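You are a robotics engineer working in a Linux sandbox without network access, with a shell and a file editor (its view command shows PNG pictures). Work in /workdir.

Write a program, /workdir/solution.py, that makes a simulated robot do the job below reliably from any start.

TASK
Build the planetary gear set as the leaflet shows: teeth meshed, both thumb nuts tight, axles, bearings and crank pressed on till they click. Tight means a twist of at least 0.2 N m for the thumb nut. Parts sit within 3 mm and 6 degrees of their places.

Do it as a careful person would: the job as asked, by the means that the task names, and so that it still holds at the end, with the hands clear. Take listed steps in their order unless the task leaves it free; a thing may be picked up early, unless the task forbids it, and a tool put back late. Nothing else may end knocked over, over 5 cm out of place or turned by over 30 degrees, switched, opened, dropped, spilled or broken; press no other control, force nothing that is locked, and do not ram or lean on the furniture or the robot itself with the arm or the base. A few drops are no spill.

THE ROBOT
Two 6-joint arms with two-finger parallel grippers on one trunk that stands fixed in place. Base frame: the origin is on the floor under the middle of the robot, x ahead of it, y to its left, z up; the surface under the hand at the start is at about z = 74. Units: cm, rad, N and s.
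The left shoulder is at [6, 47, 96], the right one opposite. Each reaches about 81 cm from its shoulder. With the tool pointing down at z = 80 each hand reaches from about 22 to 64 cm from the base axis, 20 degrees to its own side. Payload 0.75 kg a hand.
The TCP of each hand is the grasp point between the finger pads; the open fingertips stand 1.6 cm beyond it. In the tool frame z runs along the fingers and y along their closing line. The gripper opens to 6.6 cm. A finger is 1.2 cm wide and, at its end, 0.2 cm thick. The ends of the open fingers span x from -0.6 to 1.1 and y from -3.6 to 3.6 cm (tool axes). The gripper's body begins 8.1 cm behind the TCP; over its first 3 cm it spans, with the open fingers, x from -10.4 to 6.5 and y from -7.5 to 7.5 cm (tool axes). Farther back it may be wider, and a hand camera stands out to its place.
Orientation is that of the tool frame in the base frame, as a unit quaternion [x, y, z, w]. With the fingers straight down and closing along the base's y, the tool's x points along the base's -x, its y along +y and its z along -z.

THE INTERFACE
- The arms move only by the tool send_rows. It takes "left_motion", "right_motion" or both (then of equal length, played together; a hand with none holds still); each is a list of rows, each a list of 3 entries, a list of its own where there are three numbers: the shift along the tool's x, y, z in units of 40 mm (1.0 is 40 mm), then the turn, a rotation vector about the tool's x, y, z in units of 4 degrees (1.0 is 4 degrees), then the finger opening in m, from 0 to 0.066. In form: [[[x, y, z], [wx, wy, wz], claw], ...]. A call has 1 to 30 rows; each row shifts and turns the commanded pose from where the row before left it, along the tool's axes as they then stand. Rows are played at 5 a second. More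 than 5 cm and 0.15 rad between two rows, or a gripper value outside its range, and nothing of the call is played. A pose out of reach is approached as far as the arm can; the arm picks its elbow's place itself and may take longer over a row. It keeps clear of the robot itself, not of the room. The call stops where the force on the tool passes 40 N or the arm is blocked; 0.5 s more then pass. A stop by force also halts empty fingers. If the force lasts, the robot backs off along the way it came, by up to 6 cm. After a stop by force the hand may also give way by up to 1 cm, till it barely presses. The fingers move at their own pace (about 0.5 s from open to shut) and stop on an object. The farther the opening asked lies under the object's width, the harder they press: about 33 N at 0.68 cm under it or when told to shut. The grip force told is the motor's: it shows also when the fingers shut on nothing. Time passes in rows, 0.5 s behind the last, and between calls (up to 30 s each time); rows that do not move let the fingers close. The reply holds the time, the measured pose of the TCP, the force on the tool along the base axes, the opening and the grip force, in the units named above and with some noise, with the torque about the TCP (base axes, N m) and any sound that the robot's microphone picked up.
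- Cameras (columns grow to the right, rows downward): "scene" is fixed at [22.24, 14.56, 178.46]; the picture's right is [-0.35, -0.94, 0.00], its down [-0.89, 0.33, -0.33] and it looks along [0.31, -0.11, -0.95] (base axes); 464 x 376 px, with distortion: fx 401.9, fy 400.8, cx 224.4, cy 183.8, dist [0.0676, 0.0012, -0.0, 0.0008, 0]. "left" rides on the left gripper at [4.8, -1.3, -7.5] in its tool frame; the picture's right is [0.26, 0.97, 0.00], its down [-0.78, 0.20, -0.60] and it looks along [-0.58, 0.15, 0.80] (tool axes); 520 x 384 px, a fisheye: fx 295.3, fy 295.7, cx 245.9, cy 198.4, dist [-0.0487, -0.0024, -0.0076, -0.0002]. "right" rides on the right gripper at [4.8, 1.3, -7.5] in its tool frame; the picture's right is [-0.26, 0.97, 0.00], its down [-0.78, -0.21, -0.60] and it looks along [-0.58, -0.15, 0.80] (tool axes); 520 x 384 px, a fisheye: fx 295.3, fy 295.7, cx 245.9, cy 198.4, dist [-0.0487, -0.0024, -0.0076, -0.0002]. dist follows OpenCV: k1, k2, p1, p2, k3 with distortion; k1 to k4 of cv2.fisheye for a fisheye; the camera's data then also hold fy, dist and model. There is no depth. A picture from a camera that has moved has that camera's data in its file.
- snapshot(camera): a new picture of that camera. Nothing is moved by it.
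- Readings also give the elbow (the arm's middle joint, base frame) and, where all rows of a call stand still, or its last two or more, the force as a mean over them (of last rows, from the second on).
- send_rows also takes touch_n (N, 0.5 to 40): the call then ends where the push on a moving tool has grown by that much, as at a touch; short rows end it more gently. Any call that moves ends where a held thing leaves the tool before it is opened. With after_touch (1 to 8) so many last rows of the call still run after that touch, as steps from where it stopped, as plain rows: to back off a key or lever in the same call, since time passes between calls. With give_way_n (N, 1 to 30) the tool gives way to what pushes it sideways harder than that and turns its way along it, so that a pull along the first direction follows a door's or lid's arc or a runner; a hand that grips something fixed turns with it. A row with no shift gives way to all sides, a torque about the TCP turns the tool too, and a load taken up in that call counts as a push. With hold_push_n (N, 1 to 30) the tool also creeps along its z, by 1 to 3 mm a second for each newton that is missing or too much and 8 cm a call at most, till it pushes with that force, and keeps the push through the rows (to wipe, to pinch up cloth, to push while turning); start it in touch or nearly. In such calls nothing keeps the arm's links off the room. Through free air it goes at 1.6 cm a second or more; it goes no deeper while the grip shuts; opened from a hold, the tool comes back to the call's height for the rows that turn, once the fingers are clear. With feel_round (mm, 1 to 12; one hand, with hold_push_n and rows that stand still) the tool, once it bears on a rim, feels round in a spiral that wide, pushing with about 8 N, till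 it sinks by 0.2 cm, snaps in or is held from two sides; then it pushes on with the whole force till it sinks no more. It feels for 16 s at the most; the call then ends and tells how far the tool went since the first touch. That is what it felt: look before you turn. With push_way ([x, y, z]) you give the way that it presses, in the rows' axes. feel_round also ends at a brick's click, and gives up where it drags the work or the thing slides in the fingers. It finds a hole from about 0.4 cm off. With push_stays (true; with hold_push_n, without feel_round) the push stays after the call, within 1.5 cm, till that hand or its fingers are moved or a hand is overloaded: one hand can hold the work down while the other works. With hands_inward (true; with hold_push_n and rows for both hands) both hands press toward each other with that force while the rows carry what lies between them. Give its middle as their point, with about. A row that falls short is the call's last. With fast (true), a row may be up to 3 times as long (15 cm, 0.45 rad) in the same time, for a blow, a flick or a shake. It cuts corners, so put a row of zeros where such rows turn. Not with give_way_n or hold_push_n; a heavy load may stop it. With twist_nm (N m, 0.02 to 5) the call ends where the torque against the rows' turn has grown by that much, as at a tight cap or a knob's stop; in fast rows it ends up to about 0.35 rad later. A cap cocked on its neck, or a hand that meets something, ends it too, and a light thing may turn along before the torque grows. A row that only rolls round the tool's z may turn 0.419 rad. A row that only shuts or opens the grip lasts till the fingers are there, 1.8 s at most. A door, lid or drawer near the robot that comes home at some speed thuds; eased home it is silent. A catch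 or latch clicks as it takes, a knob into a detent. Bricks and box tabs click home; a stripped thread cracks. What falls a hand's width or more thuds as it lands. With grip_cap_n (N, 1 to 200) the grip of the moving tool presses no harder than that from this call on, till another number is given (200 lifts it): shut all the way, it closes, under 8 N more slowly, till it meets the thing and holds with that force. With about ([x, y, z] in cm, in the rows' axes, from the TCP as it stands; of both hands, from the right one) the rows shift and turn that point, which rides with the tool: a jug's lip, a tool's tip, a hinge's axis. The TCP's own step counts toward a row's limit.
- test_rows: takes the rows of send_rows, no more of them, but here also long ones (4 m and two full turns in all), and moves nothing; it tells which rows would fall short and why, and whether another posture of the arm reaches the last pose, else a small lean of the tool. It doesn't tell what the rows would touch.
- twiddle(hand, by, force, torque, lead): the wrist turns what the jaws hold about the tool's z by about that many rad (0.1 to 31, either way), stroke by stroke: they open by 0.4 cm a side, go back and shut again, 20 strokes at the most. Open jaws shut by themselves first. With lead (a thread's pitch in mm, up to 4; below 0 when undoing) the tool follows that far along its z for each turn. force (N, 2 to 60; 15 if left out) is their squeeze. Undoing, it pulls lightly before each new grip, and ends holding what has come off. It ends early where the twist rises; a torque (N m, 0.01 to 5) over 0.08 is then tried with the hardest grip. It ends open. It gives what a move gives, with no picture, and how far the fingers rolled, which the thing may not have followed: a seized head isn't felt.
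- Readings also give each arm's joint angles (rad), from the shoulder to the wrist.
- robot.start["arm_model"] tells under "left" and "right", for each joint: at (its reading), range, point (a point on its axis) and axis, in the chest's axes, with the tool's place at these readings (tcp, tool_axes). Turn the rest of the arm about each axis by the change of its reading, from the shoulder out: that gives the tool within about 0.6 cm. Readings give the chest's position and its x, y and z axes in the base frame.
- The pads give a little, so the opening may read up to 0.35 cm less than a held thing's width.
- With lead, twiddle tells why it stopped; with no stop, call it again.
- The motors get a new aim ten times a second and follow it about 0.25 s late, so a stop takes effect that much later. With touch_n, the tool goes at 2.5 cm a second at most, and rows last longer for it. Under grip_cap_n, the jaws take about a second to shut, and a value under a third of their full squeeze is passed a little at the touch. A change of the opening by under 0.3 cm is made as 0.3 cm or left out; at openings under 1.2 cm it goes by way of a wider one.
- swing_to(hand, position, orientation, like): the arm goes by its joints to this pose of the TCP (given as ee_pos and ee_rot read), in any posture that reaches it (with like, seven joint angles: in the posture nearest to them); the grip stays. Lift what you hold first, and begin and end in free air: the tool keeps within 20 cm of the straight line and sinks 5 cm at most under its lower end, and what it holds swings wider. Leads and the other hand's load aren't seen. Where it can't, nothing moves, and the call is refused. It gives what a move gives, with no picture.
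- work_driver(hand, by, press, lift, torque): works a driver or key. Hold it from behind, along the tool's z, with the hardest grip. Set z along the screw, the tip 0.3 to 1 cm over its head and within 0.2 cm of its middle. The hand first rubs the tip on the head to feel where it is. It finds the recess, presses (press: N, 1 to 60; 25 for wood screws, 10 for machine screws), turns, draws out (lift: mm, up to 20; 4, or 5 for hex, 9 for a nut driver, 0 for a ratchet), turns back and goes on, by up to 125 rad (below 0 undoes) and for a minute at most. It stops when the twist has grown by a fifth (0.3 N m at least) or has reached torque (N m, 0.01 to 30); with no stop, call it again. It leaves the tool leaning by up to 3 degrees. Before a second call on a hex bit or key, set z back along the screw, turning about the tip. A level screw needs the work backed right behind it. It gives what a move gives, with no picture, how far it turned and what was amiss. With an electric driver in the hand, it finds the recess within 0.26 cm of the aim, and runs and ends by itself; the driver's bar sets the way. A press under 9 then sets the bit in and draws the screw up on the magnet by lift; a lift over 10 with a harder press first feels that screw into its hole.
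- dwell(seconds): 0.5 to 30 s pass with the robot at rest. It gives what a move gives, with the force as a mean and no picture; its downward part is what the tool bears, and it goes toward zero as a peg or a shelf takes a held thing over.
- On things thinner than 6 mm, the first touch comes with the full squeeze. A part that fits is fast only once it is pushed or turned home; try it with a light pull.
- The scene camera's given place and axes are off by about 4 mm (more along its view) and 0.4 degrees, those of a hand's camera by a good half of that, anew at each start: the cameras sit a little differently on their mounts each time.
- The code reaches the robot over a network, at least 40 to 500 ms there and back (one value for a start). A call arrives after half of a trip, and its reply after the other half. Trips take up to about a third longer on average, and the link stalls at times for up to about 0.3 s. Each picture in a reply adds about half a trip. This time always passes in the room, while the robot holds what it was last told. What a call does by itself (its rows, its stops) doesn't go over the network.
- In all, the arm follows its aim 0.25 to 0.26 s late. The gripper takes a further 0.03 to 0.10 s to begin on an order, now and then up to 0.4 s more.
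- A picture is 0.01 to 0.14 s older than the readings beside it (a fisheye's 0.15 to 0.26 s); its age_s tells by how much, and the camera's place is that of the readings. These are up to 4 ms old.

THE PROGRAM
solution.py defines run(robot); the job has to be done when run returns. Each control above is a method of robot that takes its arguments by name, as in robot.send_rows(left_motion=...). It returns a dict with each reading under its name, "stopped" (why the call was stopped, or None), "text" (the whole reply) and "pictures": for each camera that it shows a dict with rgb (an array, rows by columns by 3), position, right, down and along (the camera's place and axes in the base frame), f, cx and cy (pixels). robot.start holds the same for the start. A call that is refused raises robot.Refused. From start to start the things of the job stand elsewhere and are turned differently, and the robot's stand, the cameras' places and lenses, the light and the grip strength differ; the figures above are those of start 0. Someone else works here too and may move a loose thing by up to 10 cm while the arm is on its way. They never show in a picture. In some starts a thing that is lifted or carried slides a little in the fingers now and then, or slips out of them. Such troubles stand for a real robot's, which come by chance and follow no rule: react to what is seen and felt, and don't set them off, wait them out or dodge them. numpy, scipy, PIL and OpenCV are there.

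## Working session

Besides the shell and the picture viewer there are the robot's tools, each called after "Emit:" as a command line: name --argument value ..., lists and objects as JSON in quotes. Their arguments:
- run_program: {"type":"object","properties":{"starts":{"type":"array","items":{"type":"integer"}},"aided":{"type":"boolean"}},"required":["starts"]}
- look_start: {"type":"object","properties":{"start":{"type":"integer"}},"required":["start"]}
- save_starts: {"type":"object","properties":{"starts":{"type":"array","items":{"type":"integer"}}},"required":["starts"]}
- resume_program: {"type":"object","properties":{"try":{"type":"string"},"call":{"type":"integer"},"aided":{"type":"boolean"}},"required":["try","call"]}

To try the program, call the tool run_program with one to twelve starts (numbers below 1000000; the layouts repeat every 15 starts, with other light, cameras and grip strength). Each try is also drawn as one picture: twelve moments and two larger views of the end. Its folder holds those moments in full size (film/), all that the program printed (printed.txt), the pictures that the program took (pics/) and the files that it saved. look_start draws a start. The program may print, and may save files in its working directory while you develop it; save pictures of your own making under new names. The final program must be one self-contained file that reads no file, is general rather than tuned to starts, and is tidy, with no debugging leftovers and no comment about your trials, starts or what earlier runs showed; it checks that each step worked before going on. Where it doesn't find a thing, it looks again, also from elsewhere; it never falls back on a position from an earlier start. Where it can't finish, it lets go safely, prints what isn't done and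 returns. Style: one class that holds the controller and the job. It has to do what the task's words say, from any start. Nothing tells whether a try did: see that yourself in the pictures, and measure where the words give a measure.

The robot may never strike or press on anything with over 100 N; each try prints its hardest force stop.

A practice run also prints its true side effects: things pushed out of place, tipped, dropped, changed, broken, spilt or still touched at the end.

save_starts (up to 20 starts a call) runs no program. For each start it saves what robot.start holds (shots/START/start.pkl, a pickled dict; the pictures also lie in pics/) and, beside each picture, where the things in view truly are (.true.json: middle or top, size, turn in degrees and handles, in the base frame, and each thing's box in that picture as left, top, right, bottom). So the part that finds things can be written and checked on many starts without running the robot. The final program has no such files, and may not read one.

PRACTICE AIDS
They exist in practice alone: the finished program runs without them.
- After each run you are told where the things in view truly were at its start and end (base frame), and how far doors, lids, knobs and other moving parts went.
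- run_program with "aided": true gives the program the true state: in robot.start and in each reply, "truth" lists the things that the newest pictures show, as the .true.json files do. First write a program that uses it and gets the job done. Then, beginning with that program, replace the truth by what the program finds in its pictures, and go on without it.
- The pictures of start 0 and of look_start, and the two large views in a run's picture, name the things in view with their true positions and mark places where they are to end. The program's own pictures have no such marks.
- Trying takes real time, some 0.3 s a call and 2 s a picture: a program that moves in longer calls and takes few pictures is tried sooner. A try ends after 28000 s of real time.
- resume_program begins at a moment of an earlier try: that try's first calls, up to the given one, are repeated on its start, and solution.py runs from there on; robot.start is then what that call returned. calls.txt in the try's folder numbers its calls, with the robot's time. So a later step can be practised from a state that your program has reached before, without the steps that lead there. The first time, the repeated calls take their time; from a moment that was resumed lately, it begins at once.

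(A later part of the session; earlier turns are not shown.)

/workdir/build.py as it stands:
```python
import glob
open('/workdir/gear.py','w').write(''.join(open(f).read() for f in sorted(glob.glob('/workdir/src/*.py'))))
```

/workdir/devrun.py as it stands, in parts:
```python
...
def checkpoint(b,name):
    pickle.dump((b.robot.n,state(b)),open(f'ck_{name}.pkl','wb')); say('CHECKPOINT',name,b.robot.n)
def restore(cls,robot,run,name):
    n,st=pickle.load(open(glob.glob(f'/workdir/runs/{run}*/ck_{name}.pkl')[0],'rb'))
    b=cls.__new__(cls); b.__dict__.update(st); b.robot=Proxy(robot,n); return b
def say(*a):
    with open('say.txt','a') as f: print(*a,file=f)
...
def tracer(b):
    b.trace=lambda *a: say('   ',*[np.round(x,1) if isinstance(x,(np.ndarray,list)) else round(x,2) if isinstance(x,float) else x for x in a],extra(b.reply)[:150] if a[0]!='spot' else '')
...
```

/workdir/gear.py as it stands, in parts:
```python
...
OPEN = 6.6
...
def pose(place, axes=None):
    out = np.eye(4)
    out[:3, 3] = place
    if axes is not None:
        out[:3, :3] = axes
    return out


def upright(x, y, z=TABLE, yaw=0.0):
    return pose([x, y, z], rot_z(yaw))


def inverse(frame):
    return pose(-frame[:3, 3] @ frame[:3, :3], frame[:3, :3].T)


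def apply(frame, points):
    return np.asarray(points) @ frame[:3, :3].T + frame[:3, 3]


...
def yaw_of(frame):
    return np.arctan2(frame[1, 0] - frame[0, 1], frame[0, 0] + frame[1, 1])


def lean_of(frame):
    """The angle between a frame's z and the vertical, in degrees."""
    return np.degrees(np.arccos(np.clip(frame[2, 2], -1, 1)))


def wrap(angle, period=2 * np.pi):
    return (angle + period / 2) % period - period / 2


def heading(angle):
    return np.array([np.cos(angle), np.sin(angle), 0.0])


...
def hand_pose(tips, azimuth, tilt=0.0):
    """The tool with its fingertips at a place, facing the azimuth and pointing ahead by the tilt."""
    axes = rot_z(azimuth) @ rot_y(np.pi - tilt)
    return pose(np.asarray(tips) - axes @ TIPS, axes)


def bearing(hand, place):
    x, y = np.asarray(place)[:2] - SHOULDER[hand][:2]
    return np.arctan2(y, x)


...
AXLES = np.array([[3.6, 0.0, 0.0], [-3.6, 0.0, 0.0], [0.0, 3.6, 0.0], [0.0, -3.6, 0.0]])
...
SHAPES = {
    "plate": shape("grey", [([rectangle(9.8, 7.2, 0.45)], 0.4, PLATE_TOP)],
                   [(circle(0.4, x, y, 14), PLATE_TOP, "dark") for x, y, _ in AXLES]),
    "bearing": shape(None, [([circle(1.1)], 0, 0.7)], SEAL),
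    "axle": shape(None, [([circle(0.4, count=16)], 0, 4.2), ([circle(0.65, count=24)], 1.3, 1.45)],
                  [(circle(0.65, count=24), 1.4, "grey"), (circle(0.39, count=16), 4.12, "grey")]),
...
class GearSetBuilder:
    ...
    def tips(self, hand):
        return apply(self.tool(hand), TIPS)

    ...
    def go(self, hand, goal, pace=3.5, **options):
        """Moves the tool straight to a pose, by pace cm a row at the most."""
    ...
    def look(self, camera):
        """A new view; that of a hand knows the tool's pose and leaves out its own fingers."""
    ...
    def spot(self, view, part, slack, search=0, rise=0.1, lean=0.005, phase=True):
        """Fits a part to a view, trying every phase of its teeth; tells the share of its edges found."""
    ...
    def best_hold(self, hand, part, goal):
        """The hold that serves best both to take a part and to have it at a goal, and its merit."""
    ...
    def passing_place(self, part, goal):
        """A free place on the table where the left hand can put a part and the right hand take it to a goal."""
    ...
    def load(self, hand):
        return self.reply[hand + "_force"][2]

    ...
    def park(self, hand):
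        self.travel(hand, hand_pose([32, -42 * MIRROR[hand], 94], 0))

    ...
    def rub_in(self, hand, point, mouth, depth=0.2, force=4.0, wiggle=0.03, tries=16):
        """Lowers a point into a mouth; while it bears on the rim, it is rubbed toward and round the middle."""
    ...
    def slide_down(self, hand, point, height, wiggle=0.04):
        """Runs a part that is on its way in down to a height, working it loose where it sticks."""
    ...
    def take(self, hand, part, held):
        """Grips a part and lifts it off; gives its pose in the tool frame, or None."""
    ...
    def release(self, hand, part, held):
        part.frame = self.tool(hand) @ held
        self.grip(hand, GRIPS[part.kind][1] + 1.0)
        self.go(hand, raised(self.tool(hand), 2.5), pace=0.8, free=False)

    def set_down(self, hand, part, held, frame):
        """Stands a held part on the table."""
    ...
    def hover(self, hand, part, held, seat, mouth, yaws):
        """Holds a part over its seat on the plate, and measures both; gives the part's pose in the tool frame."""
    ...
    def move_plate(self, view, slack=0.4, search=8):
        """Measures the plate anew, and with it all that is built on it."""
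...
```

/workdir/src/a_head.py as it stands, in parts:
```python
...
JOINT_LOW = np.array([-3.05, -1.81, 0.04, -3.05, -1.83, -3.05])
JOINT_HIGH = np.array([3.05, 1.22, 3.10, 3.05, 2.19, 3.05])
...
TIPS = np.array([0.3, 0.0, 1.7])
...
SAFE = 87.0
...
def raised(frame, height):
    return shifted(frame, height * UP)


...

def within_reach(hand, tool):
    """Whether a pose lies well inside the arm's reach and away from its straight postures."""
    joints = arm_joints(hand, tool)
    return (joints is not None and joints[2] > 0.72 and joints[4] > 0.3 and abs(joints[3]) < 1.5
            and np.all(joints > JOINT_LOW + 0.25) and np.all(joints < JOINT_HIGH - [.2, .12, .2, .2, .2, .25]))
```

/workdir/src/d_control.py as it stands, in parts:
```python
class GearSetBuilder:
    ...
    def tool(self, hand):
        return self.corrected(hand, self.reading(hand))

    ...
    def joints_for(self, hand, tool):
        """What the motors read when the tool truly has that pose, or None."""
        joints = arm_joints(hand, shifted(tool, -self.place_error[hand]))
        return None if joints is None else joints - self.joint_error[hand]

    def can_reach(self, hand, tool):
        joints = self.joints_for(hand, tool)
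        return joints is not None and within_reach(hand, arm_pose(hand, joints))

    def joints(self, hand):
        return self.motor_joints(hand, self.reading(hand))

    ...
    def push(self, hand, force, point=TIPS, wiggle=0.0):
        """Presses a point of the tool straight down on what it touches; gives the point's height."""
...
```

Emit:
resume_program --try "017_start2" --call 197

```text
start 2: the program ran to its end; ended at 514 s after 71 calls; force stops 0; side effects: none; picture: runs/019_start2/film.png
truly, at the start (base frame, cm): gear set base middle [50.0, -13.8, 77.9], turned -110.0 degrees; planet gear middle [37.4, 21.2, 75.3], turned -95.0 degrees; planet gear middle [45.0, 30.6, 75.3], turned -100.0 degrees; planet gear middle [47.0, 20.1, 75.3], turned -78.0 degrees; planet gear middle [52.9, 29.1, 75.3], turned -85.0 degrees; ring gear middle [49.7, 7.8, 74.7], turned -100.0 degrees; sun gear middle [61.5, -37.0, 78.5], turned -102.0 degrees; bridge bar middle [64.1, 15.4, 74.5], turned -81.0 degrees; spacer sleeve middle [63.4, -18.9, 75.7], turned -90.0 degrees; spacer sleeve middle [52.9, -38.1, 75.7], turned -95.0 degrees; shaft collar middle [46.3, -31.9, 74.5], turned -112.0 degrees; planet axle middle [66.3, -36.5, 76.3], turned -102.0 degrees; planet axle middle [65.4, -40.6, 76.3], turned -102.0 degrees; planet axle middle [64.6, -44.7, 76.3], turned -102.0 degrees; planet axle middle [63.8, -48.8, 76.3], turned -102.0 degrees; ball bearing middle [60.3, -42.9, 76.5], turned -102.0 degrees
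truly, at the end (base frame, cm): gear set base middle [50.1, -13.8, 77.9], turned -109.0 degrees; planet gear middle [37.4, 21.2, 75.3], turned -95.0 degrees; planet gear middle [45.0, 30.6, 75.3], turned -100.0 degrees; planet gear middle [47.0, 20.1, 75.3], turned -78.0 degrees; planet gear middle [52.9, 29.1, 75.3], turned -85.0 degrees; ring gear middle [50.1, -13.6, 76.5], turned -103.0 degrees; sun gear middle [61.3, -37.1, 78.5], turned -101.0 degrees; bridge bar middle [64.1, 15.4, 74.5], turned -81.0 degrees; spacer sleeve middle [63.4, -18.9, 75.7], turned -90.0 degrees; spacer sleeve middle [52.9, -38.1, 75.7], turned -95.0 degrees; shaft collar middle [46.3, -31.9, 74.5], turned -112.0 degrees; ball bearing middle [50.1, -13.8, 75.6], turned -55.0 degrees; thumb nut middle [41.7, -29.9, 74.7], turned -113.0 degrees; ball bearing middle [59.2, -47.9, 76.5], turned -101.0 degrees; thumb nut middle [39.4, -36.9, 74.7], turned -104.0 degrees; crank wheel middle [41.4, -43.7, 75.2], turned -84.0 degrees
```

```bash
cd /workdir && tail -n +9 runs/019_start2/say.txt; python3 mont.py 019 3 0.9 2:
```

```text
ring [42.5  5.5 74. ] 7.140493525848709 180.0
    spot ring 0.9 188 [-3.  -1.6 -0.4] [-0.1 -0.   3.8] 
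    spot ring 0.84 92 [-0.3  0.1  0. ] [-0.5  0.3  0.1] 
    gripped [1.7 0.  0.4] 1.29 
passed [42.54  5.63 74.  ]
CHECKPOINT ringpassed 233
ring 7.141120864135833 168.00000000000003
    spot ring 0.87 148 [-0.2 -1.8  0.5] [0.2 0.2 0.5] 
    spot ring 0.77 56 [-0.2 -1.5 -0.1] [0.5 0.1 9.4] 
    gripped [ 0.1 -1.4 -0.1] 1.29 
    spot plate 1.0 53 [0.6 1.6 0.8] [-0.3  0.1 -0.1] 
    spot ring 0.65 46 [-0.2 -0.5 -0.1] [0.3 0.1 0. ] 
[0.45 5.87 2.27]
    spot plate 0.96 23 [-0.4 -0.8  0.3] [-0.3  0.  -0.4] 
    spot ring 0.76 52 [-0.2 -0.2  0.3] [0.  0.2 0.2] 
[0.47 5.86 2.24]
[0.09 0.09 0.02]
[ 0.09  0.09 -0.13] [-2.9, -1.8, -0.1]
[-0.18 -0.03 -0.15] [-2.5, -1.0, 1.1]
[ 0.01  0.08 -0.07] [-1.8, -1.5, 0.9]
[-0.07 -0.1  -0.08] [-1.8, -1.7, 0.5]
[ 0.02 -0.03 -0.03]
    spot plate 0.94 82 [ 0.4 -0.4 -1.4] [ 0.2 -0.2  0.4] 
    spot ring 0.9 225 [0.  1.  0.8] [ 0.1 -0.  -0. ] 
ring in plate [-0.12 -0.06  1.91]
CHECKPOINT ring 268
10
```

View /workdir/v/b.png

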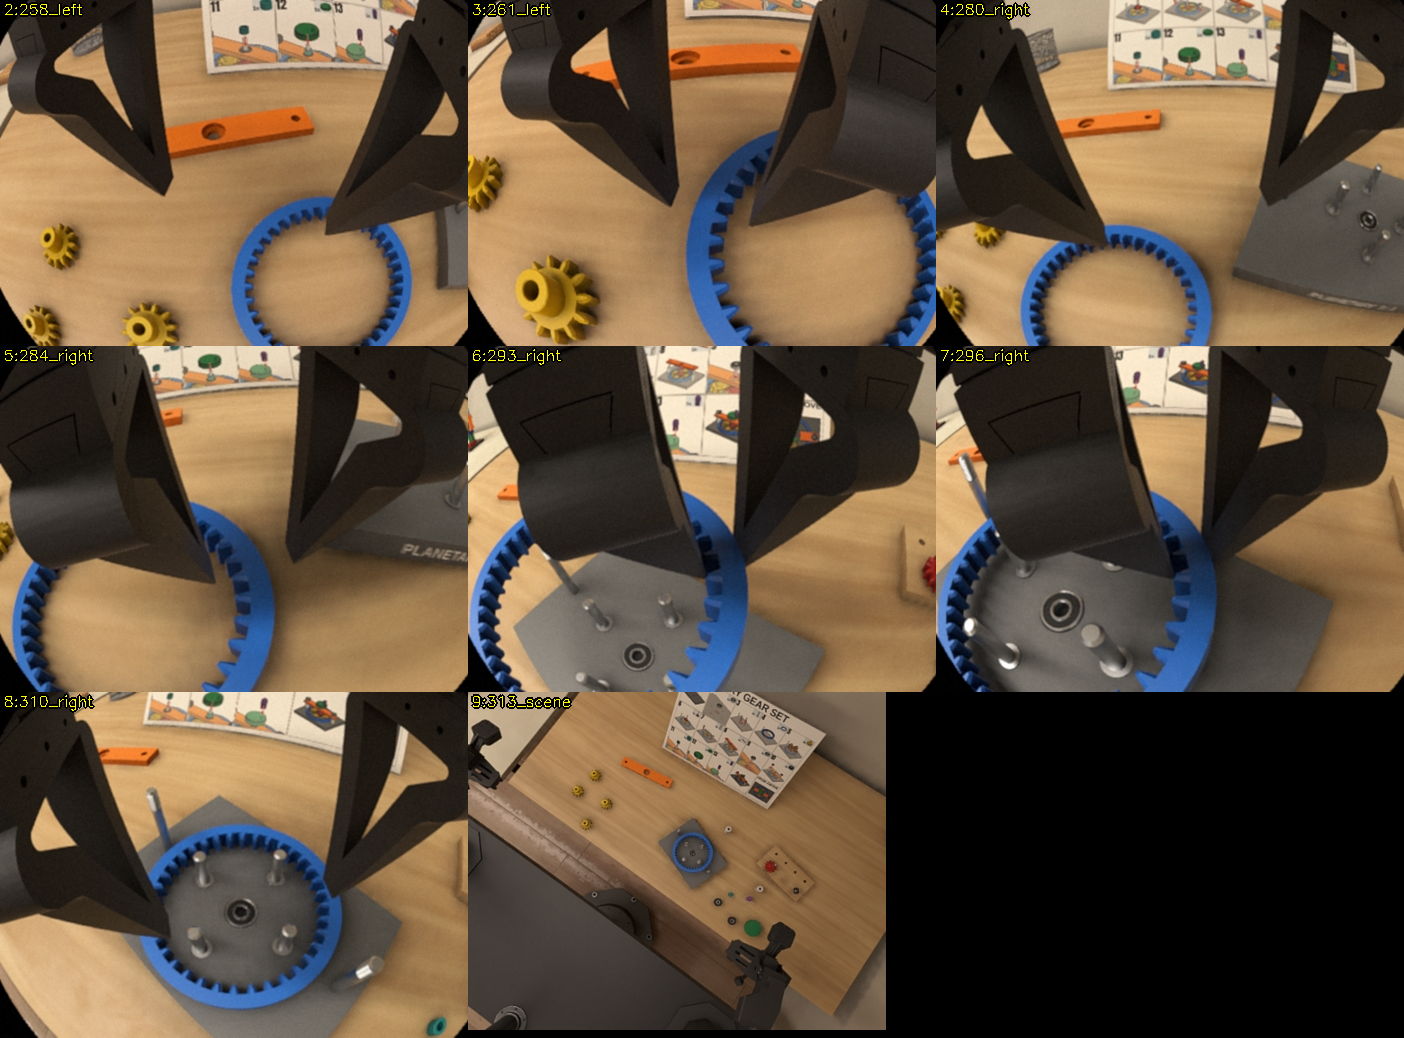

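```bash
cd /workdir && cat > solution.py <<'E'
import sys; sys.path.insert(0,'/workdir')
from gear import *
from devrun import *
def run(robot):
    b=restore(GearSetBuilder,robot,'019','ring'); tracer(b); of=lambda k:[p for p in b.parts if p.kind==k and not p.built]
    SHAPES['plate']['marks']=[]
    ring=[p for p in b.parts if p.kind=='ring'][0]; h='right'
    def pass_over(p,seat):
        h='left'; goal,held,merit=b.passing_place(p,b.plate.frame@seat); say(p.kind,goal[:3,3],merit,lean_of(held))
        held=b.take(h,p,held); b.set_down(h,p,held,goal); b.park(h)
    def yaws(k):
        x,y=(apply(b.plate.frame,AXLES[k])-ring.frame[:3,3])[:2]; phi=np.arctan2(y,x)
        return phi+3*(yaw_of(ring.frame)+np.pi/36-phi)-yaw_of(b.plate.frame)+np.arange(12)*np.pi/6
    for k,p in enumerate(of('planet')):
        seat=pose(AXLES[k]+[0,0,1.95]); pass_over(p,seat)
        held,merit=b.best_hold(h,p,b.plate.frame@seat); say('planet',merit,lean_of(held))
        held=b.take(h,p,held); held=b.hover(h,p,held,seat,4.8,yaws(k)); pt=held[:3,3]; say(pt)
        b.spot(b.look(h),ring,.2,4,phase=True); say('ring in plate',(inverse(b.plate.frame)@ring.frame)[:3,3])
        off=wrap(yaws(k)[0]+yaw_of(b.plate.frame)-yaw_of(p.frame),np.pi/6); say('phase off',np.degrees(off))
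        c=apply(b.plate.frame,AXLES[k]+[0,0,4.8])
        b.go(h,upright(*(c+[0,0,.7]),yaw_of(p.frame)+off)@inverse(held),pace=1)
        say(b.rub_in(h,pt,c,depth=.3)); say(b.slide_down(h,pt,c[2]-2.85)); b.release(h,p,held); p.built=True
        b.claw[h]=OPEN; b.go(h,hand_pose(c+[0,0,4]-heading(bearing(h,c))*3,bearing(h,c))); v=b.look(h); b.move_plate(v); b.spot(v,ring,.3,5);b.spot(v,p,.2,5,rise=.4); say('in plate',(inverse(b.plate.frame)@ring.frame)[:3,3],(inverse(b.plate.frame)@p.frame)[:3,3])
        b.park(h)
        checkpoint(b,'planet%d'%k)
    b.look('scene')
E
```

```text
(no output)
```

Emit:
resume_program --try "019_start2" --call 268

```text
start 2: the program crashed; ended at 741 s after 122 calls; force stops 0; side effects: pg planet2 is still touched; picture: runs/020_start2/film.png
truly, at the start (base frame, cm): gear set base middle [50.0, -13.8, 77.9], turned -110.0 degrees; planet gear middle [37.4, 21.2, 75.3], turned -95.0 degrees; planet gear middle [45.0, 30.6, 75.3], turned -100.0 degrees; planet gear middle [47.0, 20.1, 75.3], turned -78.0 degrees; planet gear middle [52.9, 29.1, 75.3], turned -85.0 degrees; ring gear middle [49.7, 7.8, 74.7], turned -100.0 degrees; sun gear middle [61.5, -37.0, 78.5], turned -102.0 degrees; bridge bar middle [64.1, 15.4, 74.5], turned -81.0 degrees; spacer sleeve middle [63.4, -18.9, 75.7], turned -90.0 degrees; spacer sleeve middle [52.9, -38.1, 75.7], turned -95.0 degrees; shaft collar middle [46.3, -31.9, 74.5], turned -112.0 degrees; planet axle middle [66.3, -36.5, 76.3], turned -102.0 degrees; planet axle middle [65.4, -40.6, 76.3], turned -102.0 degrees; planet axle middle [64.6, -44.7, 76.3], turned -102.0 degrees; planet axle middle [63.8, -48.8, 76.3], turned -102.0 degrees; ball bearing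 middle [60.3, -42.9, 76.5], turned -102.0 degrees
truly, at the end (base frame, cm): gear set base middle [50.1, -13.8, 77.9], turned -109.0 degrees; planet gear middle [48.9, -17.2, 77.2], turned -124.0 degrees; planet gear middle [51.3, -10.4, 77.2], turned -150.0 degrees; planet gear middle [47.2, 20.1, 77.8], turned -77.0 degrees; planet gear middle [52.9, 29.1, 75.3], turned -85.0 degrees; ring gear middle [50.1, -13.6, 76.5], turned -103.0 degrees; sun gear middle [61.3, -37.1, 78.5], turned -101.0 degrees; bridge bar middle [64.1, 15.4, 74.5], turned -81.0 degrees; spacer sleeve middle [63.4, -18.9, 75.7], turned -90.0 degrees; spacer sleeve middle [52.9, -38.1, 75.7], turned -95.0 degrees; shaft collar middle [46.3, -31.9, 74.5], turned -112.0 degrees; planet axle middle [46.7, -12.6, 76.7], turned -65.0 degrees; ball bearing middle [50.1, -13.8, 75.6], turned -55.0 degrees; thumb nut middle [41.7, -29.9, 74.7], turned -113.0 degrees; ball bearing middle [59.2, -47.9, 76.5], turned -101.0 degrees; thumb nut middle [39.4, -36.9, 74.7], turned -104.0 degrees
Traceback (most recent call last):
  File "solution.py", line 15, in run
    seat=pose(AXLES[k]+[0,0,1.95]); pass_over(p,seat)
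                                    ~~~~~~~~~^^^^^^^^
  File "solution.py", line 10, in pass_over
    held=b.take(h,p,held); b.set_down(h,p,held,goal); b.park(h)
                           ~~~~~~~~~~^^^^^^^^^^^^^^^
  File "/workdir/gear.py", line 933, in set_down
    self.travel(hand, raised(tool, 1.0))
                      ~~~~~~^^^^^^^^^^^
  File "/workdir/gear.py", line 77, in raised
    return shifted(frame, height * UP)
  File "/workdir/gear.py", line 73, in shifted
    return pose(frame[:3, 3] + by, frame[:3, :3])
                ~~~~~^^^^^^^
TypeError: 'NoneType' object is not subscriptable
```

```bash
cd /workdir && cat runs/020_start2/say.txt; python3 mont.py 020 4 0.7 1:17
```

```text
planet [44.  1. 74.] 7.2795932846685405 172.0
    spot planet 0.97 101 [-1.3 -0.3 -1. ] [-0.2 -0.3 -0.5] 
    spot planet 0.94 82 [ 0.1  0.1 -0.1] [-0.2 -0.2 -0. ] 
    gripped [ 1.1  0.8 -0.8] 1.61 
planet 7.27953037577517 168.00000000000003
    spot planet 0.88 85 [-2.   3.1 -0.6] [ 0.3 -0.1 -0.3] 
    spot planet 0.9 78 [ 0.1 -1.  -0. ] [ 0.1 -0.1 -0.7] 
    gripped [-1.  -0.7 -0.9] 1.58 
    spot plate 0.98 59 [-0.4 -0.4  0.4] [ 0.1 -0.3  0.1] 
    spot planet 0.88 58 [ 0.1 -0.3 -0.7] [0.3 0.3 0.6] 
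[ 0.83 -0.03  3.53]
    spot ring 0.84 112 [0.2 0.  0.2] [ 0.2  0.1 -0.4] 
ring in plate [-0.13 -0.04  1.93]
phase off -0.936984727854606
    rub [-1.4 -0.4  1.3] [-2.3 -1.1 -0.2] 
    rub [ 0.3 -0.4 -0.7] [ 0.2 -0.6  1.4] 
    rub [ 0.4 -0.5 -2.6] [-0.6 -2.1  1.4] 
    rub [ 0.5 -0.3 -4.2] [1.8 0.3 1.1] 
True
    slide [-0.1 -0.  12.5] [0.7 0.2 1.4] 
    slide [-0.1 -0.3  0.5] [-0.1 -0.4  1.1] 
0.053755424856092304
    spot plate 0.98 86 [0.6 0.2 0.3] [-0.2  0.2 -0.2] 
    spot ring 0.83 164 [-0.3 -0.3 -0. ] [-0.  -0.   0.5] 
    spot planet 0.58 56 [ 1.1  0.9 -2.7] [ 0.1 -0.  -0.2] 
in plate [-0.09 -0.06  1.93] [3.5  0.11 1.73]
CHECKPOINT planet0 322
planet [44.  1. 74.] 7.2795932846685405 172.0
    spot planet 0.92 97 [-1.  -1.5 -1. ] [-0.2 -0.3 -0.9] 
    spot planet 0.88 78 [ 0.5  0.2 -0.9] [-0.1 -0.2 -0.1] 
    gripped [ 1.7 -0.3 -0.7] 1.65 
planet 7.279606414266618 168.00000000000003
    spot planet 0.9 95 [-1.9  0.8 -0.6] [ 0.3 -0.2  1.2] 
    spot planet 0.93 81 [ 0.5 -1.1 -0.5] [ 0.2 -0.1 -0.8] 
    gripped [0.8 1.6 0.7] 1.67 
    spot plate 0.98 50 [-0.7  0.2 -0.9] [0.4 0.4 0.4] 
    spot planet 0.83 53 [-0.1 -0.8  0. ] [-0.3 -0.1 -0.2] 
[ 0.54 -0.06  3.36]
    spot ring 0.84 129 [ 0.1  0.7 -0.1] [-0.1  0.1 -0.1] 
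ring in plate [-0.16 -0.08  1.91]
phase off -0.28578471456936194
    rub [-0.7 -0.6  2.3] [-1.4 -1.8  1.4] 
    rub [ 1.5 -0.2 -0.6] [1.2 0.4 1.7] 
    rub [-0.3 -0.  -1.8] [3.4 2.4 3.5] 
    rub [-0.  -0.2 -4.2] [-2.6 -1.3  1.1] 
True
    slide [ 0.3  0.2 12.1] [-0.3  0.8  1.4] 
    slide [0.5 0.2 1.6] [-0.1 -0.4  2. ] 
    slide [ 0.  -0.4 -1.4] [-1.7 -1.   0.8] 
-0.13554259090949472
    spot plate 0.97 84 [ 0.7  0.2 -0.1] [ 0.  -0.2  0. ] 
    spot ring 0.81 226 [ 0.   0.1 -0.1] [-0.2 -0.1 -0.1] 
    spot planet 0.76 50 [-0.5  1.2  2.1] [ 0.1  0.  -0.1] 
in plate [-0.17 -0.08  1.91] [-3.63 -0.03  2.02]
CHECKPOINT planet1 378
planet [44.  1. 74.] 7.278115767233791 172.0
    spot planet 0.94 101 [-1.1 -1.4 -1.1] [-0.2 -0.2 -0.3] 
    spot planet 0.97 89 [ 0.1  0.1 -0.4] [-0.2 -0.3  0.1] 
    gripped [ 0.3 -0.1 -0. ] 1.67 
17
```

```bash
cd /workdir && ls runs | tail -4 && cat src/e_hand.py | head -60 && python3 mont.py 020 4 0.7 1:17
```

```text
017_start2
018_start2
019_start2
020_start2

    # ------------------------------------------------------------ planning

    def best_pose(self, hand, part, held, frame, yaws, spread):
        """The tool's pose that has a held part at a frame, turned by the best of the yaws, and its merit."""
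        points = hand_points(hand, min(GRIPS[part.kind][1] + spread, OPEN))
        others = [other for other in self.parts if other is not part and apart(other.frame[:3, 3], frame[:3, 3]) < 22]
        best = None, -np.inf
        for yaw in yaws:
            tool = frame @ upright(0, 0, 0, yaw) @ inverse(held)
            askew = abs(wrap(np.arctan2(-tool[0, 1], tool[1, 1]) - bearing(hand, tool[:3, 3])))
            cost = 0.5 * askew ** 2 + 0.06 * (180 - lean_of(tool))
            high = raised(tool, max(SAFE - apply(tool, TIPS)[2], 0))
            if askew < 2.0 and 8 - cost > best[1] and self.can_reach(hand, tool) and self.can_reach(hand, high):
                merit = 10 * min(clearance(apply(tool, points), others), 0.8) - cost
                best = (tool, merit) if merit > best[1] else best
        return best

    def best_hold(self, hand, part, goal):
        """The hold that serves best both to take a part and to have it at a goal, and its merit."""
        best = None, -np.inf
        for held in holds_of(part.kind, off_middle=hand == "left"):
            if 8 - 0.06 * (180 - lean_of(held)) > best[1]:
                merit = min(self.best_pose(hand, part, held, frame, yaws_of(part.kind), spread)[1]
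                            for frame, spread in ((part.frame, 1.8), (goal, 1.0)))
                best = (held, merit) if merit > best[1] else best
        return best

    def others(self, part):
        return [other for other in self.parts if other is not part]

    def passing_place(self, part, goal):
        """A free place on the table where the left hand can put a part and the right hand take it to a goal."""
        places = [upright(x, y) for x in np.arange(TABLE_FRONT + 3, 54, 1.5) for y in np.arange(-8, 14, 1.5)]
        places = [place for place in places if room(part.kind, place, self.others(part)) > 1.5]
        places.sort(key=lambda place: max(apart(place[:3, 3], shoulder) + 3 * MIRROR[hand]
                                          for hand, shoulder in SHOULDER.items()))
        best, origin = (None, None, 0.0), part.frame
        for place in places[:24:3]:
            held, merit = self.best_hold("left", part, place)
            part.frame = place
            merit = min(merit, self.best_hold("right", part, goal)[1])
            part.frame = origin
            best = (place, held, merit) if merit > best[2] else best
        return best

    # ------------------------------------------------------------ handling

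    def load(self, hand):
        return self.reply[hand + "_force"][2]

    def travel(self, hand, goal, height=SAFE):
        """Goes to a pose by way of a safe height of the fingertips."""
        tool = self.tool(hand)
        far = apart(tool[:3, 3], goal[:3, 3]) > 1.5 or np.linalg.norm(difference(goal, tool)[3:]) > 0.3
        for stage in (tool, goal) if far else ():
            lack = height - apply(stage, TIPS)[2]
            if lack > 0.5:
                self.go(hand, raised(stage, lack))
        self.go(hand, goal, pace=2.5)
17
```

View /workdir/v/b.png

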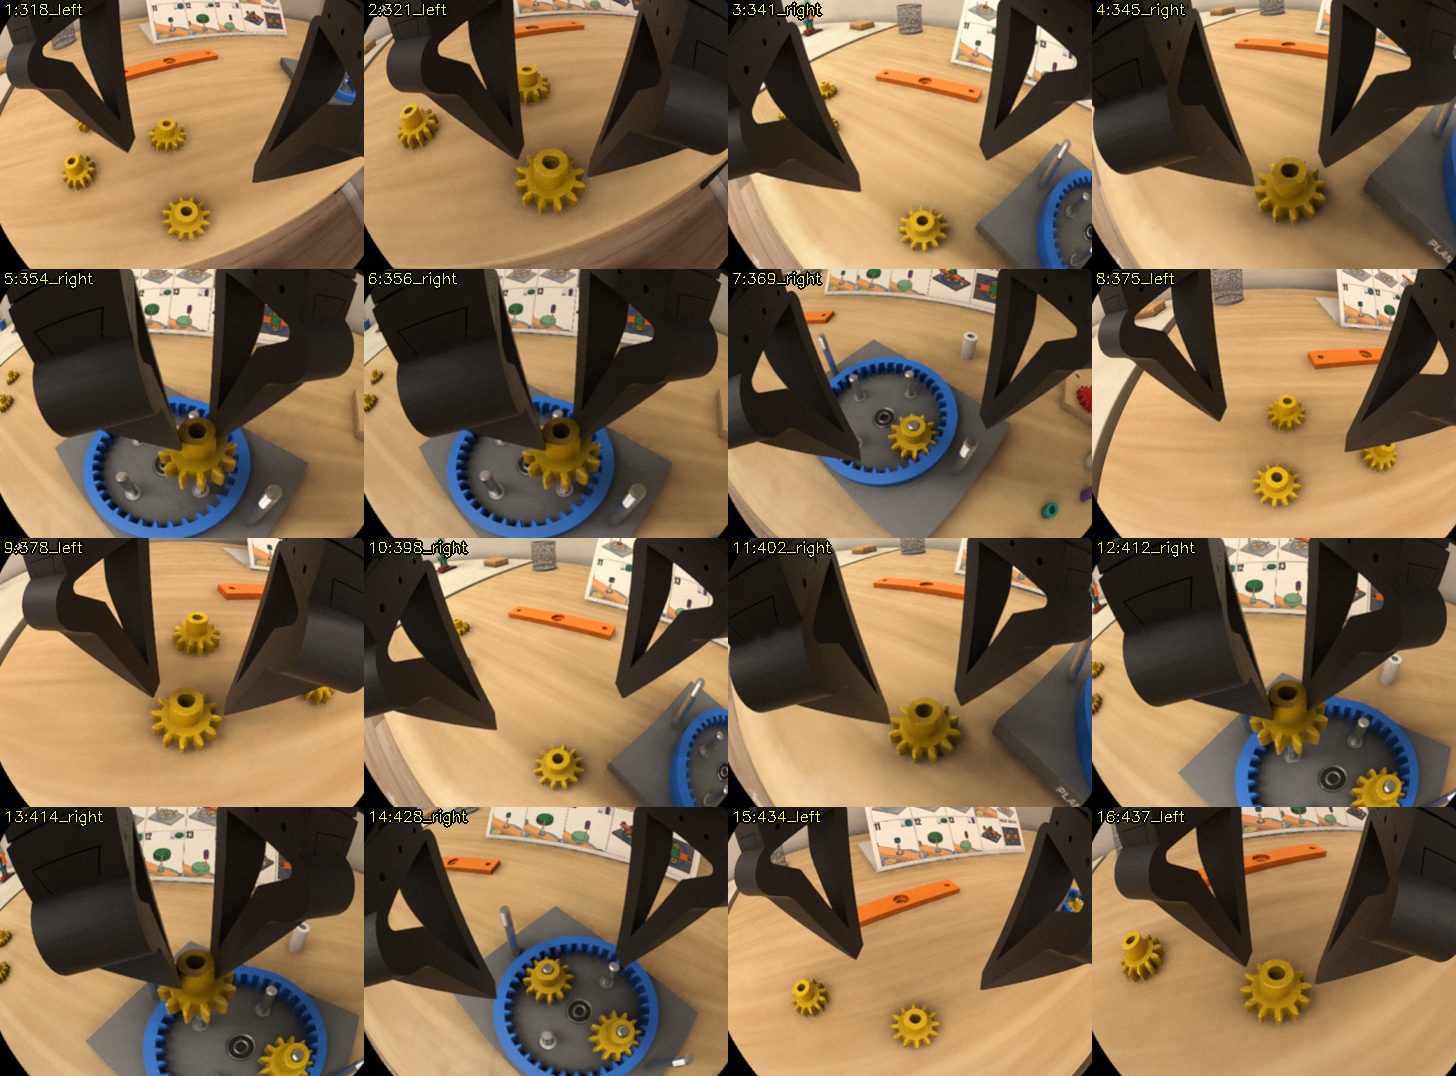

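```bash
cd /workdir && python3 - <<'E'
s=open('src/a_head.py').read()
i=s.index("def within_reach(")
s=s[:i]+'''def strain_of(joints):
    """Nothing for a posture well away from the joints' ends and from straight ones; endless for one too near."""
    if joints is None:
        return np.inf
    slack = min(joints[2] - 0.5, joints[4] - 0.2, 1.7 - abs(joints[3]),
                np.min(joints - JOINT_LOW) - 0.05, np.min(JOINT_HIGH - joints + [0, 0.15, 0, 0, 0, 0]) - 0.2)
    return np.inf if slack < 0 or joints[1] > JOINT_HIGH[1] - 0.06 else 6 * max(0.28 - slack, 0)


'''
open('src/a_head.py','w').write(s)
s=open('src/d_control.py').read()
i=s.index("    def can_reach("); j=s.index("    def joints(self")
s=s[:i]+'''    def strain(self, hand, tool):
        return strain_of(self.joints_for(hand, tool))

'''+s[j:]
open('src/d_control.py','w').write(s)
s=open('src/e_hand.py').read()
s=s.replace('''            high = raised(tool, max(SAFE - apply(tool, TIPS)[2], 0))
            if askew < 2.0 and 8 - cost > best[1] and self.can_reach(hand, tool) and self.can_reach(hand, high):
''','''            if askew < 2.0 and 8 - cost > best[1]:
                high = raised(tool, max(SAFE - apply(tool, TIPS)[2], 0))
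                cost += max(self.strain(hand, tool), self.strain(hand, high))
            if askew < 2.0 and 8 - cost > best[1]:
''')
open('src/e_hand.py','w').write(s)
s=open('solution.py').read()
s=s.replace("'019','ring'","'020','planet1'").replace("for k,p in enumerate(of('planet')):","for k,p in enumerate(of('planet'),2):").replace("1.95]","1.9]").replace("c[2]-2.85","c[2]-2.9")
s=s.replace("    b.look('scene')\n","""    p=of('sun')[0]; planets=[q for q in b.parts if q.kind=='planet']; seat=pose([0,0,.9])
    def sunyaws():
        z=0
        for q in planets:
            x,y=(q.frame[:3,3]-b.plate.frame[:3,3])[:2]; phi=np.arctan2(y,x); t=2*phi-yaw_of(q.frame)-np.pi/12; z+=np.exp(12j*t); say('  want',np.degrees(wrap(t,np.pi/6)))
        return np.angle(z)/12-yaw_of(b.plate.frame)+np.arange(12)*np.pi/6
    held,merit=b.best_hold(h,p,b.plate.frame@seat); say('sun',merit,lean_of(held))
    held=b.take(h,p,held); b.go(h,raised(b.tool(h),5)); held=b.hover(h,p,held,seat,4.0,sunyaws()); pt=held[:3,3]; say(pt)
    v=b.look(h)
    for q in planets: b.spot(v,q,.1,0)
    off=wrap(sunyaws()[0]+yaw_of(b.plate.frame)-yaw_of(p.frame),np.pi/6); say('phase off',np.degrees(off))
    c=apply(b.plate.frame,[0,0,1.9])
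    b.go(h,upright(*(c+[0,0,.9]),yaw_of(p.frame)+off)@inverse(held),pace=1); b.look(h)
    say(b.rub_in(h,pt,c,depth=.4)); say(b.slide_down(h,pt,c[2]-1.0)); b.push(h,5,pt); say(apply(b.tool(h),pt)-c); b.push(h,0,pt); b.release(h,p,held); p.built=True
    b.claw[h]=OPEN; b.go(h,raised(b.tool(h),7)); v=b.look(h); b.move_plate(v); b.spot(v,p,.2,5,rise=.4); say('in plate',(inverse(b.plate.frame)@p.frame)[:3,3])
    b.park(h); b.look('scene'); checkpoint(b,'sun')
""")
open('solution.py','w').write(s)
E
python3 build.py
```

```text
(no output)
```

Emit:
resume_program --try "020_start2" --call 378

```text
start 2: the program ran to its end; ended at 1001 s after 153 calls; force stops 0; side effects: none; picture: runs/021_start2/film.png
truly, at the start (base frame, cm): gear set base middle [50.0, -13.8, 77.9], turned -110.0 degrees; planet gear middle [37.4, 21.2, 75.3], turned -95.0 degrees; planet gear middle [45.0, 30.6, 75.3], turned -100.0 degrees; planet gear middle [47.0, 20.1, 75.3], turned -78.0 degrees; planet gear middle [52.9, 29.1, 75.3], turned -85.0 degrees; ring gear middle [49.7, 7.8, 74.7], turned -100.0 degrees; sun gear middle [61.5, -37.0, 78.5], turned -102.0 degrees; bridge bar middle [64.1, 15.4, 74.5], turned -81.0 degrees; spacer sleeve middle [63.4, -18.9, 75.7], turned -90.0 degrees; spacer sleeve middle [52.9, -38.1, 75.7], turned -95.0 degrees; shaft collar middle [46.3, -31.9, 74.5], turned -112.0 degrees; planet axle middle [66.3, -36.5, 76.3], turned -102.0 degrees; planet axle middle [65.4, -40.6, 76.3], turned -102.0 degrees; planet axle middle [64.6, -44.7, 76.3], turned -102.0 degrees; planet axle middle [63.8, -48.8, 76.3], turned -102.0 degrees; ball bearing middle [60.3, -42.9, 76.5], turned -102.0 degrees
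truly, at the end (base frame, cm): gear set base middle [50.1, -13.8, 77.9], turned -109.0 degrees; planet gear middle [48.9, -17.2, 77.2], turned -128.0 degrees; planet gear middle [51.3, -10.3, 77.2], turned -156.0 degrees; planet gear middle [53.5, -15.0, 77.2], turned -96.0 degrees; planet gear middle [46.7, -12.6, 77.2], turned -127.0 degrees; ring gear middle [50.1, -13.8, 76.5], turned -104.0 degrees; sun gear middle [50.1, -13.8, 79.0], turned -125.0 degrees; bridge bar middle [64.1, 15.4, 74.5], turned -81.0 degrees; spacer sleeve middle [63.4, -18.9, 75.7], turned -90.0 degrees; spacer sleeve middle [52.9, -38.1, 75.7], turned -95.0 degrees; shaft collar middle [46.3, -31.9, 74.5], turned -112.0 degrees; thumb nut middle [41.7, -29.9, 74.7], turned -113.0 degrees; ball bearing middle [59.2, -47.9, 76.5], turned -100.0 degrees; thumb nut middle [39.4, -36.9, 74.7], turned -104.0 degrees; crank wheel middle [41.4, -43.7, 75.2], turned -84.0 degrees; crank grip middle [48.5, -37.4, 75.4], turned -75.0 degrees
```

```bash
cd /workdir && cat runs/021_start2/say.txt; python3 mont.py 021 4 0.7 ' -8:'
```

```text
planet [42.5 -2.  74. ] 6.705730465082601 160.0
    spot planet 1.0 94 [-1.  -2.2 -1.5] [-0.3 -0.1 -0.3] 
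    spot planet 0.89 79 [ 0.7 -0.5 -0.4] [-0.3 -0.2  0. ] 
    gripped [ 1.   0.3 -0.1] 1.58 
planet 7.278115209446838 168.00000000000003
    spot planet 0.87 91 [-2.  -0.5 -0.7] [ 0.3 -0.2  0.2] 
    spot planet 0.92 79 [ 0.5 -0.8 -0.4] [ 0.1 -0.1 -0.5] 
    gripped [ 0.5 -0.3  0. ] 1.61 
    spot plate 0.98 49 [-0.7  0.4  1. ] [-0.   0.2 -0.2] 
    spot planet 0.83 52 [-0.7 -0.7  0.6] [0.7 0.4 0.7] 
[ 0.8  -0.02  3.36]
    spot ring 0.78 102 [ 0.1 -0.3 -0.3] [ 0.  -0.   0.1] 
ring in plate [-0.14 -0.05  1.88]
phase off -0.969763533818469
    rub [3.5 0.6 3.7] [ 0.1 -0.1  1.1] 
    rub [-1.7 -0.4  2.1] [-2.  -0.8  0.7] 
    rub [-0.9 -0.3 -1.6] [-4.9 -3.8  1.3] 
    rub [ 1.9  0.2 -1.8] [-3.5 -1.2  4.6] 
    rub [ 0.2 -0.4 -2.3] [-1.1 -0.5 -0.2] 
    rub [ 0.3  0.  -3.7] [ 0.  -1.7  0.6] 
True
    slide [ 0.6  0.1 14.2] [-0.4 -0.4  2.3] 
    slide [-0.2 -0.4  2.7] [-1.  -1.3  1.9] 
    slide [-0.2 -0.8  1. ] [-0.3  0.2  0.7] 
0.09646581295618262
    spot plate 0.96 70 [ 0.8  0.5 -0.1] [-0.3 -0.1 -0.1] 
    spot ring 0.77 174 [-0.1 -0.4  0.2] [-0.2 -0.   0. ] 
    spot planet 0.73 45 [-0.2  1.   0.1] [-0.1  0.2 31.5] 
in plate [-0.1  -0.05  1.9 ] [-0.03  3.6   2.  ]
CHECKPOINT planet2 435
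planet [42.5 -2.  74. ] 6.717569250207957 160.0
    spot planet 0.94 87 [-0.4 -1.6 -1.6] [ 0.  -0.3 -0.7] 
    spot planet 0.91 82 [ 1.2  0.5 -1.1] [-0.  -0.2 -0.3] 
    gripped [ 1.3  1.3 -0.4] 1.65 
planet 7.2560773924408375 168.00000000000003
    spot planet 0.9 96 [-2.  -1.1 -0.7] [ 0.2 -0.2  1.6] 
    spot planet 0.9 75 [ 0.3 -0.9  0. ] [ 0.2  0.  -0.4] 
    gripped [ 0.5  1.6 -0.3] 1.67 
    spot plate 0.91 53 [-1.1 -1.7 -0.2] [ 0. -0. -0.] 
    spot planet 0.75 47 [ 0.1 -0.3 -0.7] [0.3 0.5 1.3] 
[ 0.5  -0.02  3.44]
    spot ring 0.77 117 [-0.1  0.3 -0.1] [0.3 0.  9.7] 
ring in plate [-0.13 -0.07  1.89]
phase off -2.9712291660131442
    rub [-0.6  0.   2.7] [0.5 1.4 0.2] 
    rub [-0.9  0.1 -1. ] [-1.7  0.   1.3] 
    rub [ 0.2 -0.3 -2.4] [-1.  -0.3  2.4] 
    rub [ 0.1  0.1 -4.8] [-0.9 -1.6  1.8] 
True
    slide [ 0.   0.1 12.5] [-0.2  1.   1.3] 
    slide [ 0.2 -0.   0.9] [0.8 0.2 1.6] 
0.09031421843337739
    spot plate 0.95 99 [ 1.2 -0.1 -0.3] [ 0.2  0.1 -0. ] 
    spot ring 0.72 150 [-0.8  0.2  0.4] [ 0.2 -0.2  9.9] 
    spot planet 0.65 60 [-1.5 -0.2  1.1] [ 0.2 -0.1 -1.1] 
in plate [-0.12 -0.15  1.93] [ 0.06 -3.71  2.1 ]
CHECKPOINT planet3 489
sun -3.5643295580279455 180.0
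    spot sun 0.87 87 [-8.3 -1.6 -0.3] [-0.  -0.1 15.6] 
    spot sun 0.76 68 [-1.3 -1.   0. ] [ 0.1  0.  -0.4] 
    gripped [-0.4 -0.4 -0.3] 1.65 
  want 13.65219900495311
  want 5.813963827008865
  want 1.9849938272368075
  want 14.738456691782906
    spot plate 0.91 43 [-0.5  0.3 -0.4] [-0.1 -0.2 -0. ] 
    spot sun 0.72 46 [-1.2  0.3  0.4] [-0.5  0.6 -0.2] 
[0.45 0.01 3.94]
    spot planet 0.71 36 [-1.6 -1.   2.5] [-0.2  0.1  0.3] 
    spot planet 0.66 44 [-0.5 -0.2  0.5] [-0.  -0.1  0.2] 
    spot planet 0.0 0 [0. 0. 0.] [0. 0. 0.] 
    spot planet 0.85 89 [0.6 0.4 2.7] [-0.1 -0.  -0.3] 
  want 9.268620779697848
  want 7.0984785417481095
  want 1.9901235083333002
  want 13.234986002900268
phase off -0.9677214889707187
    rub [-0.7  0.1  2.3] [0.5 0.3 0.9] 
    rub [-0.4  0.8  0.4] [0.5 0.  0.8] 
    rub [ 0.1  0.5 -0.8] [-2.3 -1.6  6.6] 
    rub [-1.6  0.9 -3.5] [ 0.   0.5 -0.1] 
    rub [-0.9  0.7 -5.5] [-4.1 -1.3  6.4] 
True
    slide [0.5 0.4 4.1] [-1.7 -0.1 14.1] 
    slide [0.3 0.4 4.1] [-2.2 -2.4  7.7] 
    slide [0.3 0.1 4.2] [-0.1 -0.9  9.9] 
    slide [-0.   0.   4.1] [-2.  -1.6  8.7] 
    slide [0.3 0.1 3.9] [ 0.7  0.8 13.2] 
0.3947569964682742
[-0.1   0.02 -0.6 ]
    spot plate 0.95 69 [0.5 0.8 0.2] [-0.   0.   0.1] 
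    spot sun 0.78 49 [ 1.1 -0.  -0.5] [-0. -0. -1.] 
in plate [-0.01 -0.    1.35]
CHECKPOINT sun 531
21
```

View /workdir/v/b.png

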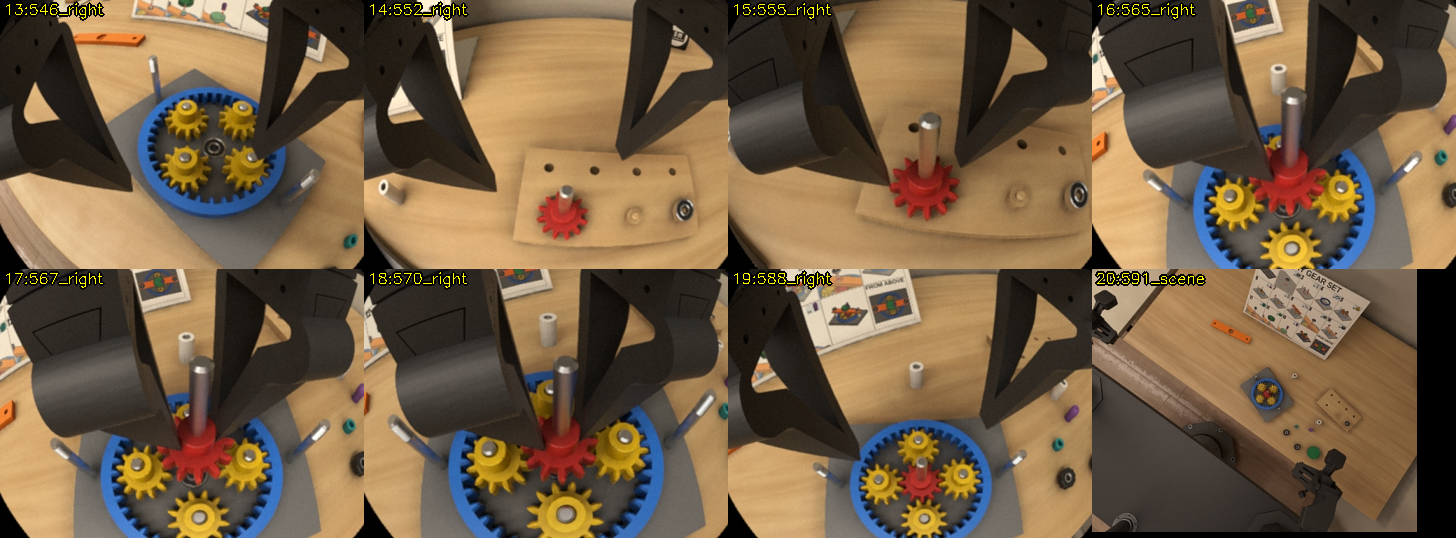

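```bash
cd /workdir
python3 - <<'E'
import json,numpy as np
for s in range(15):
    T={}
    for st in (s,s+15):
        for cam in ('scene','left','right'):
            try: d=json.load(open(f'/workdir/shots/{st}/pics/000_{cam}.true.json'))
            except Exception: continue
            for t in (d if isinstance(d,list) else d['things']): T[(t['name'],round(t['centre'][0]),round(t['centre'][1]))]=t
    b=[t for t in T.values() if t['name']=='bridge bar']; p=[t for t in T.values() if t['name']=='gear set base']; r=[t for t in T.values() if t['name']=='ring gear']
    d=lambda t,y: round(np.hypot(t['centre'][0]-6,t['centre'][1]-y),1)
    print(s,'bar',[(t['centre'][:2],t['yaw'],d(t,47)) for t in b],'plate',[(t['centre'][:2],t['yaw'],d(t,-47)) for t in p],'ring',[d(t,47) for t in r],'planets',[d(t,47) for t in T.values() if t['name']=='planet gear'])
E
```

```text
0 bar [([67.9, 15.6], -85.0, np.float64(69.4))] plate [([58.7, -8.9], -60.0, np.float64(65.0))] ring [np.float64(60.7)] planets [np.float64(50.5), np.float64(43.8), np.float64(58.6), np.float64(49.8)]
1 bar [([67.3, 16.5], -71.0, np.float64(68.5))] plate [([61.7, -6.9], -81.0, np.float64(68.6))] ring [np.float64(57.3)] planets [np.float64(44.9), np.float64(46.7), np.float64(55.7), np.float64(61.0)]
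2 bar [([64.1, 15.4], -81.0, np.float64(66.1))] plate [([50.0, -13.8], -110.0, np.float64(55.1))] ring [np.float64(58.7)] planets [np.float64(40.6), np.float64(42.3), np.float64(49.0), np.float64(50.2)]
3 bar [([68.0, 20.9], -92.0, np.float64(67.3))] plate [([61.7, -6.6], -82.0, np.float64(68.8))] ring [np.float64(56.1)] planets [np.float64(46.6), np.float64(43.6), np.float64(55.4), np.float64(51.7)]
4 bar [([67.8, 17.8], -101.0, np.float64(68.4))] plate [([62.6, -7.3], -72.0, np.float64(69.1))] ring [np.float64(56.5)] planets [np.float64(46.3), np.float64(42.3), np.float64(56.4), np.float64(53.6)]
5 bar [([65.1, 15.4], -88.0, np.float64(67.0))] plate [([57.0, -7.3], -87.0, np.float64(64.6))] ring [np.float64(57.7)] planets [np.float64(47.3), np.float64(42.6), np.float64(57.6), np.float64(56.4)]
6 bar [([68.3, 12.9], -78.0, np.float64(71.0))] plate [([56.0, -9.3], -85.0, np.float64(62.6))] ring [np.float64(56.5)] planets [np.float64(46.1), np.float64(42.9), np.float64(57.4), np.float64(65.4)]
7 bar [([65.6, 16.1], -107.0, np.float64(67.1))] plate [([59.0, -9.5], -85.0, np.float64(64.9))] ring [np.float64(56.5)] planets [np.float64(44.9), np.float64(40.4), np.float64(52.1), np.float64(59.9)]
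8 bar [([65.7, 17.5], -79.0, np.float64(66.6))] plate [([61.8, -7.3], -96.0, np.float64(68.5))] ring [np.float64(56.5)] planets [np.float64(46.3), np.float64(41.3), np.float64(54.8), np.float64(47.8)]
9 bar [([70.5, 18.9], -105.0, np.float64(70.4))] plate [([60.4, -7.6], -70.0, np.float64(67.2))] ring [np.float64(56.0)] planets [np.float64(44.0), np.float64(42.9), np.float64(54.1), np.float64(58.2)]
10 bar [([69.4, 20.2], -84.0, np.float64(68.8))] plate [([54.5, -9.1], -99.0, np.float64(61.6))] ring [np.float64(55.3)] planets [np.float64(47.2), np.float64(44.4), np.float64(56.2), np.float64(52.5)]
11 bar [([68.6, 15.9], -92.0, np.float64(69.9))] plate [([59.9, -7.7], -81.0, np.float64(66.7))] ring [np.float64(54.4)] planets [np.float64(47.4), np.float64(42.7), np.float64(60.1), np.float64(56.5)]
12 bar [([70.5, 15.8], -73.0, np.float64(71.6))] plate [([62.9, -8.4], -116.0, np.float64(68.8))] ring [np.float64(54.3)] planets [np.float64(42.1), np.float64(42.4), np.float64(54.5), np.float64(57.1)]
13 bar [([67.1, 18.2], -83.0, np.float64(67.5))] plate [([55.8, -9.5], -120.0, np.float64(62.3))] ring [np.float64(55.8)] planets [np.float64(46.6), np.float64(41.7), np.float64(58.5), np.float64(65.1)]
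14 bar [([69.4, 15.5], -99.0, np.float64(70.8))] plate [([62.1, -8.7], -99.0, np.float64(67.9))] ring [np.float64(60.6)] planets [np.float64(46.3), np.float64(43.0), np.float64(61.1), np.float64(56.1)]
```

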